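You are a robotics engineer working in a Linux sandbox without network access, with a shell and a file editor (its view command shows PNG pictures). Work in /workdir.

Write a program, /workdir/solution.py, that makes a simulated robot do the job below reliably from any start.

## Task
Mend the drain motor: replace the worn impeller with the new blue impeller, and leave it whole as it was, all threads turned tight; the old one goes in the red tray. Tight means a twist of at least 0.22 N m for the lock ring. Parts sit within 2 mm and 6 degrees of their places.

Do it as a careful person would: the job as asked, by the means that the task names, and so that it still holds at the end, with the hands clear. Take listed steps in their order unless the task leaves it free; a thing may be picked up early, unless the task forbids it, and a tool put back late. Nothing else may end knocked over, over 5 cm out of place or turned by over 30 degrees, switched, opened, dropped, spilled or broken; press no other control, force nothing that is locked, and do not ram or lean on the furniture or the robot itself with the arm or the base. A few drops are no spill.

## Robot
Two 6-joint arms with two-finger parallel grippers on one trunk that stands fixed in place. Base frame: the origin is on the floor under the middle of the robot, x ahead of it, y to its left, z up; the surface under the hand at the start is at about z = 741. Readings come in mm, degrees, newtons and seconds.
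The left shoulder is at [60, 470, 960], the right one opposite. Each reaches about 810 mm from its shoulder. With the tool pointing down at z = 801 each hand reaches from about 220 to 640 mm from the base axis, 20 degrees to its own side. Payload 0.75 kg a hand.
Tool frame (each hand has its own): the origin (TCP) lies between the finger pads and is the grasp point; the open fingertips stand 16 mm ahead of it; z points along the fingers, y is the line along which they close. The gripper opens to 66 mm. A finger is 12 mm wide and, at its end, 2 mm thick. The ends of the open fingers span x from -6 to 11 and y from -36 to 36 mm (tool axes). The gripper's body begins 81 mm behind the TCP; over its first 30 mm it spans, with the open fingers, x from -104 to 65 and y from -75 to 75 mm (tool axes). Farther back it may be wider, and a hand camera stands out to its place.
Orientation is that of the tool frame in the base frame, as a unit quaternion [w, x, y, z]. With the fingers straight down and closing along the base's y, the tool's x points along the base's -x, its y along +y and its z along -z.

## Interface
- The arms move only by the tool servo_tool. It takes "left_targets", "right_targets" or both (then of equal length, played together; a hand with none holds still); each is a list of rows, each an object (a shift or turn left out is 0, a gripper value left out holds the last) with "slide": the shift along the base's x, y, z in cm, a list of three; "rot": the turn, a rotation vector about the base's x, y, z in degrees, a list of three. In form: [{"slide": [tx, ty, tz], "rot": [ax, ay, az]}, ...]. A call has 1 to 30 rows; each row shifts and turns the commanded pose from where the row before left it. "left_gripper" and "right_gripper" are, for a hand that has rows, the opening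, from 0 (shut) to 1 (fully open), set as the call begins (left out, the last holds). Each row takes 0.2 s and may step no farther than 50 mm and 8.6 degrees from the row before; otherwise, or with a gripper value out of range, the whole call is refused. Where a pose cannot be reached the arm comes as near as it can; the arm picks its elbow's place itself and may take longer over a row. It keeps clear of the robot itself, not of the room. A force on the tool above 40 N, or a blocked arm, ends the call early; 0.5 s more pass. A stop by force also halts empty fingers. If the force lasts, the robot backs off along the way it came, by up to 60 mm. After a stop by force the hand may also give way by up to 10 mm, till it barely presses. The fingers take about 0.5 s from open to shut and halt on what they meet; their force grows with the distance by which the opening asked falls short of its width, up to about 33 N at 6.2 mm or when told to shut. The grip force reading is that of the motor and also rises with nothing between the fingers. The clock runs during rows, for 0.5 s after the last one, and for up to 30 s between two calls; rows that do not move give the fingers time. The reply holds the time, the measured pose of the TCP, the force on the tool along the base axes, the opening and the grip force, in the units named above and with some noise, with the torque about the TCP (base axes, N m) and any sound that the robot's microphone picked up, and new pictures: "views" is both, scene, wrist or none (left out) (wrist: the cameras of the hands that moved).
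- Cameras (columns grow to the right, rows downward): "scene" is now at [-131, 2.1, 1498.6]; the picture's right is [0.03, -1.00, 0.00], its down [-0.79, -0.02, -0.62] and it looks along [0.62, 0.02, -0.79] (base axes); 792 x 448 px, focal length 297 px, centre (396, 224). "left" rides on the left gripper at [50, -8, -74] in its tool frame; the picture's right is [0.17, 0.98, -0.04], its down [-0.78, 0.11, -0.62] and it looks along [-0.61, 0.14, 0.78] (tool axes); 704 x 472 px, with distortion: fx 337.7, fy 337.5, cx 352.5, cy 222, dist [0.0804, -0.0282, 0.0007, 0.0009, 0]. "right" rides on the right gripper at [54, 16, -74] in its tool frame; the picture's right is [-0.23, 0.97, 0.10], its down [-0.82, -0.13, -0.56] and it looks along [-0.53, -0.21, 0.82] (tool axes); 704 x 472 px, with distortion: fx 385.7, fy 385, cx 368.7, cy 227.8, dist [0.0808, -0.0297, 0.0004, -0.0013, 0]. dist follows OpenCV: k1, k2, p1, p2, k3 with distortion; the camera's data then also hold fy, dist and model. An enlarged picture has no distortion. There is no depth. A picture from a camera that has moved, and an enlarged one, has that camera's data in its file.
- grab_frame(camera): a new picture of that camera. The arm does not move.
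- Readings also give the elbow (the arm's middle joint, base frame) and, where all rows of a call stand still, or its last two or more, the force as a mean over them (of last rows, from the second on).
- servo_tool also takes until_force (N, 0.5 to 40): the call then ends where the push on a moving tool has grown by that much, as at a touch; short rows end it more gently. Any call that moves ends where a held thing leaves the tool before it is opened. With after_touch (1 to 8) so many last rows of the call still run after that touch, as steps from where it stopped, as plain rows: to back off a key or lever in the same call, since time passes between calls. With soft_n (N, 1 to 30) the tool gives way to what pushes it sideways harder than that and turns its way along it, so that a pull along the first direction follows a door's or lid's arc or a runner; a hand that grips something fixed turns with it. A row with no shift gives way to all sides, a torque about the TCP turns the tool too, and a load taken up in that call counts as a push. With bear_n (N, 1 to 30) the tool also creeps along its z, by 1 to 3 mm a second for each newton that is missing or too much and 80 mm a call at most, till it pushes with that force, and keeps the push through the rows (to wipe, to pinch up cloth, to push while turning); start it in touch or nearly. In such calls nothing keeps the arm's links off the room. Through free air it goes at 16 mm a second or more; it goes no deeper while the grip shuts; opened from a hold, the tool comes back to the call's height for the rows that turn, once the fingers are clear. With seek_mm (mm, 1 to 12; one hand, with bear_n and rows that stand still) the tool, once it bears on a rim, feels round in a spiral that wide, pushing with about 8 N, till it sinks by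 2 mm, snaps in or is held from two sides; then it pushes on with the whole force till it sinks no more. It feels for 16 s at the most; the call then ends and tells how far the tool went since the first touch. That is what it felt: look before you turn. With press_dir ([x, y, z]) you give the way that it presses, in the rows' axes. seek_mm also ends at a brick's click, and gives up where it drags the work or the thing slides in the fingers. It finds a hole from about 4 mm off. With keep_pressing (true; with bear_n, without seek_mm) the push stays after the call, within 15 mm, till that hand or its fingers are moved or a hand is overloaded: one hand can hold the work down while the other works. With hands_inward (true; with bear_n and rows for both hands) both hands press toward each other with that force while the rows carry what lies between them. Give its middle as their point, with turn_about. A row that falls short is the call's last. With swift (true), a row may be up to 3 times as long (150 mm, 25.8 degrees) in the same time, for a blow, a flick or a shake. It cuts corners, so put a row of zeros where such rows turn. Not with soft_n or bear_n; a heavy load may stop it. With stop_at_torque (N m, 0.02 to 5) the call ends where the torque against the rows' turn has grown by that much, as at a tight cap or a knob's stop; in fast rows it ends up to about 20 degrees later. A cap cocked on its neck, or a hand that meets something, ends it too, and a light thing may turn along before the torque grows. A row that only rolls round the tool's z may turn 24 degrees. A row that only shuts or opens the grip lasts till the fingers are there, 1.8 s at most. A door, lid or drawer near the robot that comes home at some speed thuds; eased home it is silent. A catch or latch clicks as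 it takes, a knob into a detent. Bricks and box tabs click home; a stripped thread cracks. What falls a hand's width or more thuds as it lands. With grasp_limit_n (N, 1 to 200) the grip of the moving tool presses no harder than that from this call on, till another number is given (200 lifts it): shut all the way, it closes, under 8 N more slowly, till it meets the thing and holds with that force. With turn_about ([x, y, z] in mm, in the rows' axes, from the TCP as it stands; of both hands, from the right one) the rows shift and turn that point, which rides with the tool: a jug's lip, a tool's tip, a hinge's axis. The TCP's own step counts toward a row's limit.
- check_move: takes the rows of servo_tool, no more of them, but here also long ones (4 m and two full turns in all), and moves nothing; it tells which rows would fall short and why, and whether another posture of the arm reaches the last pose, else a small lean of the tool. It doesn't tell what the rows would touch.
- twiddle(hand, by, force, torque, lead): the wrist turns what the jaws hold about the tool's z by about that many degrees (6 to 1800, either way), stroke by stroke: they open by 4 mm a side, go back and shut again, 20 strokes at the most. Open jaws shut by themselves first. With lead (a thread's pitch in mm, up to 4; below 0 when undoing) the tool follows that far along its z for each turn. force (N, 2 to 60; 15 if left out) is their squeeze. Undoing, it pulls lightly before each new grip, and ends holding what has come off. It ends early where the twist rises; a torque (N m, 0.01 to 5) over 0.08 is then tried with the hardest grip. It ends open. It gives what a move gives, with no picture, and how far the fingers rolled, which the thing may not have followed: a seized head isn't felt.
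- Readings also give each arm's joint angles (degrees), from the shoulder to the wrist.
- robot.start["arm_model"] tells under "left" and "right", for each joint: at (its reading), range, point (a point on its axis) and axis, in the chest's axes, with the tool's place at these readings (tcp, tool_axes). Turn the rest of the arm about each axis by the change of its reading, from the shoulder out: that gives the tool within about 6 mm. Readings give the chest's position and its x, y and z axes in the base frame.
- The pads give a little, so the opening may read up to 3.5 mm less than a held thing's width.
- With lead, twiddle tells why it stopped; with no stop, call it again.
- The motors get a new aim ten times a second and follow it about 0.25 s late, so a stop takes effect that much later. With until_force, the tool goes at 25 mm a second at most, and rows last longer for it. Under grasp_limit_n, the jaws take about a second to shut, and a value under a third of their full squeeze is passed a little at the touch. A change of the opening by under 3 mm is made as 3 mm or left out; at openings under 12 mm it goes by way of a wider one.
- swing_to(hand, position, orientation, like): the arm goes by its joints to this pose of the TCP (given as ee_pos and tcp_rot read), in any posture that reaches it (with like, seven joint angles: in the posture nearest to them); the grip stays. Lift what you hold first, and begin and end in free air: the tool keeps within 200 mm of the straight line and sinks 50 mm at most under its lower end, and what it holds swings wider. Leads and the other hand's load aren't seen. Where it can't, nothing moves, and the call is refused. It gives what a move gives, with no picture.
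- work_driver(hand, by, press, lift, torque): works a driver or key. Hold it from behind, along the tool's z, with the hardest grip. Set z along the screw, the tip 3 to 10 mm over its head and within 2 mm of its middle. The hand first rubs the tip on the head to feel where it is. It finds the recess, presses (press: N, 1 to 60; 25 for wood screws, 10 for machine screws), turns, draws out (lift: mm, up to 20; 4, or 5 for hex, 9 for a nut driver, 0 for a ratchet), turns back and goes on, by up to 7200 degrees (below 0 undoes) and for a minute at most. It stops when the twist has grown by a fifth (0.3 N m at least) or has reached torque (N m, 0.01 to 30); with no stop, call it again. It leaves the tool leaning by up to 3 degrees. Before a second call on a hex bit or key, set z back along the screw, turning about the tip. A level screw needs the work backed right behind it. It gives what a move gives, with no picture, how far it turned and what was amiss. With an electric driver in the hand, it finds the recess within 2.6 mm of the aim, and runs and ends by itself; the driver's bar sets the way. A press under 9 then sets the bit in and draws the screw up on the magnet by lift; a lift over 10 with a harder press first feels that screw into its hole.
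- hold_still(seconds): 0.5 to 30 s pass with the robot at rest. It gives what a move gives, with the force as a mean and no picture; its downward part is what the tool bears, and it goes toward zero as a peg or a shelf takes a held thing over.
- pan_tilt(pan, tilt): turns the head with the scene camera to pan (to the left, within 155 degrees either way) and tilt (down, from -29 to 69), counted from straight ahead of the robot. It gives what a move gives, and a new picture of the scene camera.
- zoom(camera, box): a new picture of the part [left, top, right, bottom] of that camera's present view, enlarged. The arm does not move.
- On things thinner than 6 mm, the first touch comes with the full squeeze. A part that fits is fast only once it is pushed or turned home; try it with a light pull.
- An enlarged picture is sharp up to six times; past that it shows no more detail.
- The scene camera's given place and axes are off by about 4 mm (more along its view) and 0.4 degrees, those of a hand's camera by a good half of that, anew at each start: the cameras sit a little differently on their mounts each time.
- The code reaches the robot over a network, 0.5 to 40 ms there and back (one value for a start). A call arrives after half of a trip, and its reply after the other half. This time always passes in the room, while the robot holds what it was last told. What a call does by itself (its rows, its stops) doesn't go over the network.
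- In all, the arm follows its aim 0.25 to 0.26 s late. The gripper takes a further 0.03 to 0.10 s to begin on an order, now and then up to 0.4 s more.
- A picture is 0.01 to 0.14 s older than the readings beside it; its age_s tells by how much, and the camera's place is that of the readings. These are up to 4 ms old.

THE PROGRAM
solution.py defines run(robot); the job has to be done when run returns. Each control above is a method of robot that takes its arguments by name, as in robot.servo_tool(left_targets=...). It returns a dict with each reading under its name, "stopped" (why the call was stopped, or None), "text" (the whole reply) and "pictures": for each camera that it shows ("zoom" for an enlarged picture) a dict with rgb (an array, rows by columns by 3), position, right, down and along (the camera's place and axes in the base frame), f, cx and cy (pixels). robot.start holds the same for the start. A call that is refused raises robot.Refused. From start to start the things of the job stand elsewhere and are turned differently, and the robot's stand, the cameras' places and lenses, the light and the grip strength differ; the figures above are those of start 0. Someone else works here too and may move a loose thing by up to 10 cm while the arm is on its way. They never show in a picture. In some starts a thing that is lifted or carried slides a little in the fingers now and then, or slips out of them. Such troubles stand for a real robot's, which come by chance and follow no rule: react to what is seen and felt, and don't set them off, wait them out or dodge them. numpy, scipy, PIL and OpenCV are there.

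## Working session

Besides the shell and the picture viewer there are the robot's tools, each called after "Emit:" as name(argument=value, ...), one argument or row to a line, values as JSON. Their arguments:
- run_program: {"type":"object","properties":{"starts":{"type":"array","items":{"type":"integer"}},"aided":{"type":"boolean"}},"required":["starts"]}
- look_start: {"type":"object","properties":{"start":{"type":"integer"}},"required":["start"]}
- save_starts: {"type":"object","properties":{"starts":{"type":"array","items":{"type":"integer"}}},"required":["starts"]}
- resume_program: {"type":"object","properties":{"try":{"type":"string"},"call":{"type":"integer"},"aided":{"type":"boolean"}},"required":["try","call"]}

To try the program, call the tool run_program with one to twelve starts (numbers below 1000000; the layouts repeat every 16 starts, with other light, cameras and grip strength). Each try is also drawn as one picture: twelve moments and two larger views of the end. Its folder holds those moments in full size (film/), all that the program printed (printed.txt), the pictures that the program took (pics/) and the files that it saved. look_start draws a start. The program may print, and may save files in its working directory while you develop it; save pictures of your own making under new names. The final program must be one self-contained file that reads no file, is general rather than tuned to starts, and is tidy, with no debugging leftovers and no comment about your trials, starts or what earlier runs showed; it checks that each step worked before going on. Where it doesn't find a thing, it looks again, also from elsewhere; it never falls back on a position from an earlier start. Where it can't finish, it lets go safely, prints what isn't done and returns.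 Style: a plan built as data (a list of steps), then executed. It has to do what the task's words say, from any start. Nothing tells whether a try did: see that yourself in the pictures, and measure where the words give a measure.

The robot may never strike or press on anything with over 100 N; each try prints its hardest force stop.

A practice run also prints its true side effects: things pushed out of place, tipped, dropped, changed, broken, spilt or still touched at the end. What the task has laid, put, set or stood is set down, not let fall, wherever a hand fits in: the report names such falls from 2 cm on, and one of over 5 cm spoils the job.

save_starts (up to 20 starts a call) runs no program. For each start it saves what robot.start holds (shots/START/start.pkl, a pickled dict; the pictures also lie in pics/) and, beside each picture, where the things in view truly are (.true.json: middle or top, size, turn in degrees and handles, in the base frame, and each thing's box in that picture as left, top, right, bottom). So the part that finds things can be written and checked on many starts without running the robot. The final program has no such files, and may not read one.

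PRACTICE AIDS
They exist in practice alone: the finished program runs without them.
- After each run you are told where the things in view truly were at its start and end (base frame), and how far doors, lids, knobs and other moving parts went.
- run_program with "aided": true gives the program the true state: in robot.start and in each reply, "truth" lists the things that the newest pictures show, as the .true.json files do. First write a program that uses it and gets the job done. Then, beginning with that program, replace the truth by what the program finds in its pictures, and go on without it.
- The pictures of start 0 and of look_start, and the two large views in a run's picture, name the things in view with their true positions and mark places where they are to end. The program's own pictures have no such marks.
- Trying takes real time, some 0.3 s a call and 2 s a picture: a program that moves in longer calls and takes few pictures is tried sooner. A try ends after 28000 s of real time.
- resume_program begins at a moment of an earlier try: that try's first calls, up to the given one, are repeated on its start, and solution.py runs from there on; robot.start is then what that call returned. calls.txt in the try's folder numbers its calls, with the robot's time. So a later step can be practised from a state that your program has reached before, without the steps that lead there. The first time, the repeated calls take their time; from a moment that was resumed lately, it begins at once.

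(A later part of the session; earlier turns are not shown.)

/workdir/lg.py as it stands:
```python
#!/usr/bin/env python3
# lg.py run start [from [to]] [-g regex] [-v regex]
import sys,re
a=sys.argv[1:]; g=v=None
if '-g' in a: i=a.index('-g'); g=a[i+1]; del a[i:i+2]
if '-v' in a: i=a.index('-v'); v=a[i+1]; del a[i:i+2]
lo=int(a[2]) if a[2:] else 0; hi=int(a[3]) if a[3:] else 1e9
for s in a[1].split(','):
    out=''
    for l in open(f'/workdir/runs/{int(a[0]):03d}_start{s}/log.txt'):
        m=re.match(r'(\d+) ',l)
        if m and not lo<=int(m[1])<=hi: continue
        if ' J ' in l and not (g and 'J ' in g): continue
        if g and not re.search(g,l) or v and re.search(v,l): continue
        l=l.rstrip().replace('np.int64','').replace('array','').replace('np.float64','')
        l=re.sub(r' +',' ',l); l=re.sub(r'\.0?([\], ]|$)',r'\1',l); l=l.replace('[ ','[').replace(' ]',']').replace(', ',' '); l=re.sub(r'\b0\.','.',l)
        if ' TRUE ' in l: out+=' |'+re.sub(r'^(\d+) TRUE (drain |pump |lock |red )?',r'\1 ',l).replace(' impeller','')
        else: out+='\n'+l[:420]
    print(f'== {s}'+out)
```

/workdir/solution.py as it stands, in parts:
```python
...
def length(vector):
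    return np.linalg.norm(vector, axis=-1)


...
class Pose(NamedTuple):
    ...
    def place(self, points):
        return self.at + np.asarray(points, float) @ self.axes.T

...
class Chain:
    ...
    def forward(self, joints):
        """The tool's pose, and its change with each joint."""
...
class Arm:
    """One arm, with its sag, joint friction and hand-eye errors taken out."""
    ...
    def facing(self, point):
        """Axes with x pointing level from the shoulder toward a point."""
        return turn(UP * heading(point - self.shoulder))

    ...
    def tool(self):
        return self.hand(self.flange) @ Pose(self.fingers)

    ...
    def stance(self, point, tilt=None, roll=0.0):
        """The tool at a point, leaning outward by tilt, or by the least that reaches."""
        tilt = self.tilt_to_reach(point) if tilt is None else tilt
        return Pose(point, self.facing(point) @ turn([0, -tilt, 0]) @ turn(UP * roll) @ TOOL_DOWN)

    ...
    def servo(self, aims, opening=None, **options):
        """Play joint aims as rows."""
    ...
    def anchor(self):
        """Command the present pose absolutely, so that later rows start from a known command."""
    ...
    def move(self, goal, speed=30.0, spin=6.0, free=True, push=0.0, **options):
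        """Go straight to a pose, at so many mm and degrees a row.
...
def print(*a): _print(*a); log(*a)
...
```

```bash
cd /workdir && ./lg.py 29 0 195 235 -g 'J |HIGH|TRUE (blue|drain)|fit'; ./lg.py 29 14 204 228 -g 'J |HIGH|TRUE (blue|drain)|fit'
```

```text
== 0 |195 blue [405 85 850] 19 1
195 J move dq [0 279 161 0 -416] lag [10 -56 31 4 -27 -10] sag [-4 -99 -103 2 20] dp [2.7 -.1 -33.4] |196 blue [405 85 849] 19 1
196 fit 35 NEW_IMPELLER .67 [404.9 82.2 833.8] d [-.2 -.2 0] tilt [.2 .1]
196 fit 36 BARE_MOTOR .59 [386.4 101.1 750.7] d [-1.3 .6 -.3] tilt [-0 0] |197 blue [387 105 843] 19 1
197 J move dq [3 -450 953 15 -456] lag [22 -232 48 -5 -57 -19] sag [-1 -115 -47 3 8] dp [-26.9 -.7 -6.8]
197 move fit l [387.8 98.8 862.4] err [.1 .7 -2.5] [.4 .5 .2] F [6.5 -6.6 -1.2] T .05 -.01 .02 w 11.2 q6 -0 |198 blue [388 103 843] 19 1
198 J move dq [0 -1 2 0 -58] lag [26 -44 -105 -4 17 1] sag [3 -146 -23 0 -7] dp [1.9 0 0]
198 move fit l [388.1 98.6 858.5] err [1.1 -.5 1.5] [-.4 -.4 -0] F [-4.8 4.7 .3] T .06 -.01 -.01 w 11.2 q6 -0 |199 blue [388 104 843] 19 1
199 J trim dq [0 0 0 1 10] lag [5 -128 -36 4 30 1] sag [5 -129 -35 0 7] dp [-.4 -0 -0] |200 blue [386 105 843] 19 2
200 J trim dq [2 0 1 11 52] lag [2 -128 -36 1 -4 2] sag [5 -129 -35 0 7] dp [-1.8 -.6 -0] |201 blue [387 104 843] 19 1
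201 J trim dq [-1 2 -4 -1 -34] lag [6 -131 -31 0 8 2] sag [5 -129 -35 0 7] dp [1.4 .2 0]
202 J trim dq [0 -1 2 -1 13] lag [5 -127 -38 1 2 2] sag [5 -129 -35 0 7] dp [-.6 0 -0]
203 fit 37 NEW_IMPELLER .77 [385.9 101.9 827.6] d [-.3 .6 .6] tilt [.1 -.1]
203 fit 38 BARE_MOTOR .40 [385.9 101.7 750.9] d [-.5 .6 -.2] tilt [-0 0] |204 blue [386 105 838] 19 1
204 J move dq [0 12 80 0 -91] lag [5 -39 -32 0 38 3] sag [5 -129 -35 0 7] dp [-1.6 0 -5] |205 blue [386 105 837] 19 2
205 J move dq [-2 27 -28 0 19] lag [9 -43 -114 0 16 6] sag [5 -129 -35 0 7] dp [.4 .2 -1] |206 blue [387 104 835] 19 1
206 J move dq [3 21 0 -5 -50] lag [10 -39 -70 4 -17 9] sag [5 -129 -35 0 7] dp [1.4 -.2 -1.8] |207 blue [387 104 833] 19 1
207 J move dq [1 3 36 -1 -60] lag [7 -18 15 11 0 10] sag [5 -129 -35 0 7] dp [-0 -.1 -2] |208 blue [387 104 830] 19 1
208 J move dq [-3 9 41 9 -69] lag [5 -2 -19 5 27 13] sag [5 -129 -35 0 7] dp [-.1 -0 -2.8] |209 blue [388 103 829] 19 1
209 J move dq [0 48 -61 -1 47] lag [6 -24 -61 0 -35 18] sag [5 -129 -35 0 7] dp [.9 .1 -1.2]
209 HIGH 11.720799030269063 |210 motor [386 105 786] -82 0 |210 blue [387 103 847] 19 1
210 J move dq [9 -143 -108 -10 253] lag [-2 -196 -92 11 4 4] sag [5 -129 -35 0 7] dp [-.1 -.4 17.6]
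210 move fit l [388.6 98.1 862.3] err [-.4 -.2 1.3] [.1 -.1 -.1] F [1.2 -.6 -2.5] T -.09 .02 -.04 w 11.2 q6 -0 |211 blue [401 87 847] 18 1
211 J move dq [-1 458 -830 11 416] lag [-21 -69 -57 20 -35 -29] sag [1 -123 -30 3 1] dp [21.8 -.3 .1]
212 fit 39 NEW_IMPELLER .62 [400.6 83.9 831.3] d [.3 -.7 -.1] tilt [.1 .4]
212 fit 40 BARE_MOTOR .59 [384.9 101.6 750.8] d [-1.5 .6 -.2] tilt [-0 0] |213 blue [385 106 843] 19 1
213 J move dq [0 -471 919 -1 -438] lag [21 -212 24 -29 -31 40] sag [-2 -136 -8 6 -13] dp [-25.7 0 -3.3]
213 move fit l [386.5 99.2 861.9] err [-1.1 1.5 -1.5] [.1 .5 .1] F [6.5 -6.2 -1.8] T .04 .09 -.04 w 11.2 q6 -0 |214 blue [385 105 843] 19 1
214 J trim dq [0 2 1 0 -37] lag [2 -141 -25 -29 -30 40] sag [2 -138 -23 -1 -17] dp [1.2 0 -.3] |215 blue [387 103 843] 19 0
215 J move dq [-1 2 -1 0 -65] lag [4 -37 -69 -24 19 41] sag [2 -138 -23 -1 -17] dp [2.3 .1 -.1]
215 move fit l [386.7 99.2 858] err [1.1 -1.1 2] [-.5 -.4 0] F [-2.1 2.2 1.1] T .05 .11 -.02 w 11.2 q6 -0 |216 blue [386 104 843] 19 1
216 J trim dq [0 -1 1 -2 23] lag [2 -120 -29 -19 29 40] sag [2 -121 -28 -1 -3] dp [-.8 .1 .1] |217 blue [385 105 841] 19 1
217 J trim dq [1 1 32 1 1] lag [1 -123 -61 -17 45 40] sag [2 -121 -28 -1 -3] dp [-1.9 -.2 -1.7] |218 blue [384 106 841] 19 1
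218 J trim dq [0 0 2 0 32] lag [3 -120 -31 -17 -6 11] sag [2 -121 -28 -1 -3] dp [-1.2 .1 -0] |219 blue [385 106 841] 19 1
219 J trim dq [0 1 -2 -7 -3] lag [2 -122 -26 -8 -46 10] sag [2 -121 -28 -1 -3] dp [.2 .2 0]
220 J trim dq [0 -2 3 -8 -15] lag [2 -119 -32 3 -69 9] sag [2 -121 -28 -1 -3] dp [.4 .2 .1] |221 blue [387 103 841] 19 0
221 J trim dq [0 0 0 9 -90] lag [3 -122 -28 4 -9 10] sag [2 -121 -28 -1 -3] dp [3.2 -.3 0] |222 blue [387 104 840] 19 0
222 J trim dq [0 4 14 0 -16] lag [3 -125 -43 8 39 10] sag [2 -121 -28 -1 -3] dp [-.3 .1 -1] |223 blue [385 104 840] 19 1
223 J trim dq [0 -1 13 17 22] lag [2 -119 -42 -3 43 12] sag [2 -121 -28 -1 -3] dp [-1.5 -.6 -.5]
224 J trim dq [0 -2 3 0 -3] lag [2 -119 -32 -12 44 12] sag [2 -121 -28 -1 -3] dp [-.1 -0 -0] |225 blue [385 107 840] 19 1
225 J trim dq [0 0 0 -37 51] lag [2 -121 -28 17 -9 8] sag [2 -121 -28 -1 -3] dp [-1.8 1.2 -0] |226 blue [385 106 840] 19 1
226 J trim dq [0 0 0 15 -10] lag [3 -121 -29 19 -38 10] sag [2 -121 -28 -1 -3] dp [.3 -.4 0] |227 blue [387 103 840] 19 0
227 J trim dq [-1 0 0 5 -97] lag [4 -122 -28 21 27 11] sag [2 -121 -28 -1 -3] dp [3.3 -.1 -0]
228 fit 41 NEW_IMPELLER .69 [386.4 100.2 825.1] d [-.1 -.2 .8] tilt [-1.6 -1.7]
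228 fit 42 BARE_MOTOR .45 [384.8 101.6 751.1] d [-.1 -.1 .1] tilt [-0 -0] |229 blue [385 104 835] 19 0
229 J move dq [3 18 61 17 -50] lag [1 -37 -15 2 2 13] sag [2 -121 -28 -1 -3] dp [-2 -.8 -4.5] |230 blue [386 104 834] 19 0
230 J move dq [1 33 -41 -7 18] lag [-6 -45 -67 -24 -59 17] sag [2 -121 -28 -1 -3] dp [1.1 .1 -.9] |231 blue [386 104 831] 19 0
231 J move dq [0 12 39 -21 -67] lag [-14 -33 21 -6 -34 17] sag [2 -121 -28 -1 -3] dp [-.1 .6 -3] |232 blue [386 104 829] 19 0
232 J move dq [1 9 41 0 -70] lag [-20 -17 -4 15 -5 12] sag [2 -121 -28 -1 -3] dp [-.1 -.1 -2.8] |233 blue [386 104 826] 19 1
233 J move dq [-4 49 -42 16 27] lag [-19 -40 -48 5 -75 11] sag [2 -121 -28 -1 -3] dp [.5 -.1 -2.2] |234 blue [386 104 823] 19 0
234 J move dq [-1 3 70 1 -108] lag [-18 -16 0 -12 -9 20] sag [2 -121 -28 -1 -3] dp [-.4 .1 -3.5] |235 blue [386 104 822] 19 0
235 J move dq [2 7 0 -7 -8] lag [-19 2 -76 -14 -42 19] sag [2 -121 -28 -1 -3] dp [.2 0 -.6]
235 HIGH 5.559303973945475
== 14 |204 blue [420 208 858] 142 1
204 J move dq [-3 -124 -33 -11 141] lag [-19 -175 -125 -7 32 12] sag [-6 -140 -33 1 0] dp [-.9 .5 11.3]
204 move fit l [422.4 208.5 870.4] err [-.4 1 1.7] [-0 -.2 -.1] F [-1 -.9 -3.4] T -.1 -.07 .02 w 11.2 q6 -2 |205 blue [438 195 858] 143 2
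205 J move dq [2 435 -743 -18 390] lag [0 -43 -102 -1 5 9] sag [-4 -116 -51 3 1] dp [22.1 .5 .1]
206 fit 38 NEW_IMPELLER .80 [438 198.7 841.6] d [.6 .2 -1.1] tilt [.3 1]
206 fit 39 BARE_MOTOR .56 [419.1 211 763.9] d [-.2 -.1 .2] tilt [-0 0] |207 blue [418 209 856] 142 1
207 J move dq [14 -450 805 -28 -429] lag [29 -173 15 0 -54 -1] sag [-3 -114 -41 4 -5] dp [-24.2 -.3 -1.9]
207 move fit l [420.8 209.4 869.9] err [-.4 1.4 .5] [.2 .2 .2] F [6.7 -3.9 -1.8] T .04 .08 .04 w 11.2 q6 -2 |208 blue [420 208 856] 142 0
208 J trim dq [-2 0 8 0 -83] lag [3 -108 -55 16 -10 -4] sag [0 -108 -46 5 -13] dp [2.4 .3 -.5] |209 blue [420 208 856] 143 0
209 J trim dq [-1 0 1 7 2] lag [1 -107 -47 30 -4 -2] sag [0 -108 -46 5 -13] dp [-.2 -.1 -0] |210 blue [420 208 856] 143 1
210 J trim dq [0 0 0 2 20] lag [0 -108 -46 47 -19 -3] sag [0 -108 -46 5 -13] dp [-.7 -.2 -0] |211 blue [420 207 850] 143 1
211 J move dq [1 73 -4 7 -54] lag [26 -71 10 16 -38 16] sag [0 -108 -46 5 -13] dp [1 -.3 -5.5]
211 move fit l [421.5 209 866.2] err [.7 .2 -1.8] [0 .1 0] F [.3 .4 1.5] T .11 .07 -.08 w 11.2 q6 -2
212 J trim dq [1 0 0 0 -7] lag [3 -126 -38 24 -24 16] sag [4 -126 -37 3 -12] dp [.2 -.1 -0]
213 J trim dq [0 0 0 -1 -9] lag [4 -126 -38 32 -4 16] sag [4 -126 -37 3 -12] dp [.3 .1 0] |214 blue [419 207 850] 143 1
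214 J trim dq [0 0 0 15 21] lag [4 -127 -37 26 -9 -16] sag [4 -126 -37 3 -12] dp [-.7 -.5 -0]
215 fit 40 NEW_IMPELLER .79 [419.4 210.3 834.6] d [-.6 .1 1] tilt [-.6 -1]
215 fit 41 BARE_MOTOR .34 [418.4 211.4 763.7] d [-.7 .4 -0] tilt [-0 0] |216 blue [420 206 847] 143 1
216 J move dq [0 28 13 8 -49] lag [5 -65 32 13 -36 -16] sag [4 -126 -37 3 -12] dp [.4 -.1 -2.9] |217 blue [420 207 847] 143 1
217 J move dq [-2 0 7 0 -10] lag [10 -37 43 -1 -71 -19] sag [4 -126 -37 3 -12] dp [-.1 .2 -.3] |218 blue [420 207 846] 142 3
218 J move dq [-1 -2 24 -5 -40] lag [21 -7 37 -3 -77 -1] sag [4 -126 -37 3 -12] dp [-0 .3 -.9]
218 HIGH 17.66852159597238 |219 blue [420 206 859] 142 3
219 J move dq [14 -98 -103 -17 205] lag [7 -182 -67 10 -31 -13] sag [4 -126 -37 3 -12] dp [.6 -.7 12.5]
219 move fit l [422.2 209 870.6] err [.1 -.9 2.2] [.1 -0 -0] F [.8 -.2 -2.2] T -.03 .03 -.06 w 11.2 q6 -1 |220 blue [437 194 857] 142 4
220 J move dq [-9 454 -750 16 422] lag [-17 -49 -86 5 7 -21] sag [-1 -122 -16 7 -26] dp [21.2 .3 -1]
221 fit 42 NEW_IMPELLER .77 [436.5 198.2 841.5] d [-.3 .5 -.5] tilt [2 2.2]
221 fit 43 BARE_MOTOR .61 [419.2 211.1 764] d [.1 .1 .3] tilt [-0 0] |222 blue [418 209 853] 142 1
222 J move dq [-33 -549 1029 50 -747] lag [-21 -184 -3 16 -16 -26] sag [-1 -115 -22 5 -22] dp [-24.8 1.1 -4.5]
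222 move fit l [421.1 209.9 869.6] err [-1 1.4 -2.3] [.1 .1 .1] F [5.8 -4.2 -1.7] T .08 .03 .04 w 11.2 q6 -2 |223 blue [418 208 852] 142 1
223 J move dq [1 1 14 13 -42] lag [8 -30 -86 3 -5 -1] sag [0 -118 -47 6 -13] dp [.6 -.5 -.7]
223 move fit l [420.3 210.5 865.8] err [-0 .1 .7] [-.2 -.2 .1] F [-2.9 1.6 .3] T .04 -.09 .06 w 11.2 q6 -2
224 fit 44 NEW_IMPELLER .86 [418.3 211.7 836.6] d [-.1 0 .5] tilt [-.5 -.3]
224 fit 45 BARE_MOTOR .48 [418.8 211.6 763.5] d [-.4 .5 -.2] tilt [-0 0] |225 blue [417 209 849] 142 1
225 J move dq [-2 0 58 7 -68] lag [10 -10 -43 -2 1 -8] sag [2 -104 -61 2 -6] dp [-1.1 -0 -2.7] |226 blue [419 208 847] 142 1
226 J move dq [-1 36 -5 0 -63] lag [16 -18 -133 -9 18 11] sag [2 -104 -61 2 -6] dp [1.9 .2 -2.5] |227 blue [419 208 845] 142 1
227 J move dq [3 22 0 -7 -10] lag [19 -12 -89 -5 0 30] sag [2 -104 -61 2 -6] dp [0 -0 -1.7] |228 blue [419 208 844] 142 1
228 J move dq [-2 0 23 0 -50] lag [21 16 -5 3 -14 29] sag [2 -104 -61 2 -6] dp [.3 .3 -1]
228 HIGH 15.949971983011437
```

```bash
cd /workdir && cat > dev/exp_trim.py <<'EOF'


def run(robot):
    import pickle
    np.set_printoptions(precision=2, suppress=True, linewidth=200)
    rng = np.random.default_rng(1)
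    arms = [Arm(robot, s) for s in ('left', 'right')]
    for a in arms:
        a.anchor(); a.move(a.stance(np.array([330, 0.94 * a.shoulder[1], 1000.])))
    a = arms[0]; C = np.array([2, 0, 34.]); out = {}
    for i in range(72):
        if i % 6 == 0:
            r = rng.uniform(400, 560); az = -rng.uniform(35, 50)
        p = np.r_[a.shoulder[:2] + r * np.array([np.cos(np.radians(az)), np.sin(np.radians(az))]), 900]
        F = a.facing(p)
        a.move(a.stance(p + F @ [22, 0, 10], 0)); goal = a.stance(p, 0); a.move(goal, speed=8); P = goal.place(C)
        v = i % 3; n = 0
        for n in range(13):
            e = (P - a.tool.place(C))[:2]
            if length(e) < 0.4 or n == 12: break
            step = np.zeros(6); tool, J = a.chain.forward(a.joints)
            step[3:5] = np.linalg.lstsq(J[:2, 3:5] * 1.17, e, rcond=None)[0]
            rest = np.r_[(a.joints + a.sag)[:5], a.aim[5]]
            if v == 0:
                a.servo([np.r_[rest[:3], a.aim[3:]] + np.clip(0.7 * step, -1, 1)])
            elif v == 1:
                a.servo([rest + step + np.sign(step) * (np.abs(step) > 0.07) * [0, 0, 0, .3, .45, 0], rest + step])
            else:
                a.servo([rest + step + np.sign(step) * (np.abs(step) > 0.07) * np.array([0, 0, 0, .15, .2, 0]) * (1 + n / 3), rest + step])
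        e0 = (a.tool.place(C) - P) @ F; j0 = a.joints
        rest = np.r_[(a.joints + a.sag)[:5], a.aim[5]]
        a.servo([rest + [0, k, 0, 0, 0, 0] for k in (0, .3, .5, .6, .7, .8, .9, 1.0, 1.1, 1.2)])
        dq = a.joints - j0; t, J = a.chain.forward(a.joints); dz = J[2] @ dq; dq[1] = 0
        out.setdefault(v, []).append([n, *e0[:2], *((J[:3] @ dq) @ F)[:2], dz])
    for v, d in out.items():
        d = np.array(d); print(v, 'calls', d[:, 0].mean(), (d[:, 0] == 12).sum(), 'rms trim', np.sqrt((d[:, 1:3] ** 2).mean(0)), 'descent', d[:, 3:].mean(0), d[:, 3:].std(0), 'total', np.percentile(length(d[:, 1:3] + d[:, 3:5]), [50, 80, 95]))
EOF
cat src/[a-d]_*.py dev/exp_trim.py > solution.py
```

```text
(no output)
```

Emit:
run_program(
  starts=[0,5],
  aided=true,
)

```text
start 0: the program ran to its end; ended at 709 s after 590 calls; force stops 0; side effects: none; picture: runs/030_start0/film.png
truly, at the start (base frame, mm): drain motor middle [390.0, 101.0, 786.0], turned -80.0 degrees; blue impeller middle [516.0, -56.0, 768.0], turned -17.0 degrees; pump cover middle [390.0, 101.0, 833.0], turned -80.0 degrees; lock ring middle [390.0, 101.0, 819.0], turned -80.0 degrees; worn impeller middle [390.0, 101.0, 818.0], turned -80.0 degrees; scrap top [388.0, -94.0, 755.0], turned -19.0 degrees; red tray middle [388.0, -94.0, 762.0], turned -19.0 degrees; drain motor parts board middle [381.0, 61.0, 751.0], turned -93.0 degrees; drain motor leaflet middle [705.0, 67.0, 873.0], turned -92.0 degrees
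truly, at the end (base frame, mm): drain motor middle [390.0, 101.0, 786.0], turned -80.0 degrees; blue impeller middle [516.0, -56.0, 768.0], turned -17.0 degrees; pump cover middle [390.0, 101.0, 833.0], turned -80.0 degrees; lock ring middle [390.0, 101.0, 819.0], turned -80.0 degrees; worn impeller middle [390.0, 101.0, 818.0], turned -80.0 degrees; scrap top [388.0, -94.0, 755.0], turned -19.0 degrees; drain motor parts board middle [381.0, 61.0, 751.0], turned -93.0 degrees; red tray middle [388.0, -94.0, 762.0], turned -19.0 degrees; drain motor leaflet middle [705.0, 67.0, 873.0], turned -92.0 degrees
0 calls 7.125 8 rms trim [0.36 0.43] descent [-0.03 -0.09 -3.67] [0.68 0.37 1.12] total [0.96 1.25 1.75]
1 calls 5.041666666666667 2 rms trim [0.22 0.16] descent [ 0.06 -0.02 -3.37] [0.81 0.23 1.09] total [0.76 1.06 1.49]
2 calls 3.25 0 rms trim [0.22 0.17] descent [ 0.16 -0.07 -3.07] [0.69 0.32 1.15] total [0.68 0.98 1.69]

start 5: the program ran to its end; ended at 690 s after 564 calls; force stops 0; side effects: none; picture: runs/030_start5/film.png
truly, at the start (base frame, mm): drain motor middle [437.0, 121.0, 782.0], turned -148.0 degrees; blue impeller middle [566.0, -77.0, 763.0], turned -19.0 degrees; pump cover middle [437.0, 121.0, 831.0], turned -148.0 degrees; lock ring middle [437.0, 121.0, 816.0], turned -148.0 degrees; scrap top [401.0, -61.0, 750.0], turned 164.0 degrees; drain motor parts board middle [472.0, 149.0, 746.0], turned -95.0 degrees; red tray middle [401.0, -61.0, 757.0], turned 164.0 degrees; drain motor leaflet middle [767.0, 138.0, 868.0], turned -88.0 degrees
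truly, at the end (base frame, mm): drain motor middle [437.0, 121.0, 782.0], turned -148.0 degrees; blue impeller middle [566.0, -77.0, 763.0], turned -19.0 degrees; pump cover middle [437.0, 121.0, 831.0], turned -148.0 degrees; lock ring middle [437.0, 121.0, 816.0], turned -148.0 degrees; scrap top [401.0, -61.0, 750.0], turned 164.0 degrees; drain motor parts board middle [472.0, 149.0, 746.0], turned -95.0 degrees; red tray middle [401.0, -61.0, 757.0], turned 164.0 degrees; drain motor leaflet middle [767.0, 138.0, 868.0], turned -88.0 degrees
0 calls 7.666666666666667 13 rms trim [0.93 0.42] descent [ 0.19  0.13 -3.6 ] [0.59 0.34 0.8 ] total [0.92 1.56 2.59]
1 calls 4.458333333333333 5 rms trim [0.26 0.37] descent [ 0.07  0.14 -3.66] [0.78 0.27 1.01] total [0.98 1.37 1.51]
2 calls 2.2083333333333335 1 rms trim [0.22 0.21] descent [ 0.12  0.09 -3.54] [0.79 0.23 1.27] total [0.61 1.07 1.36]
```

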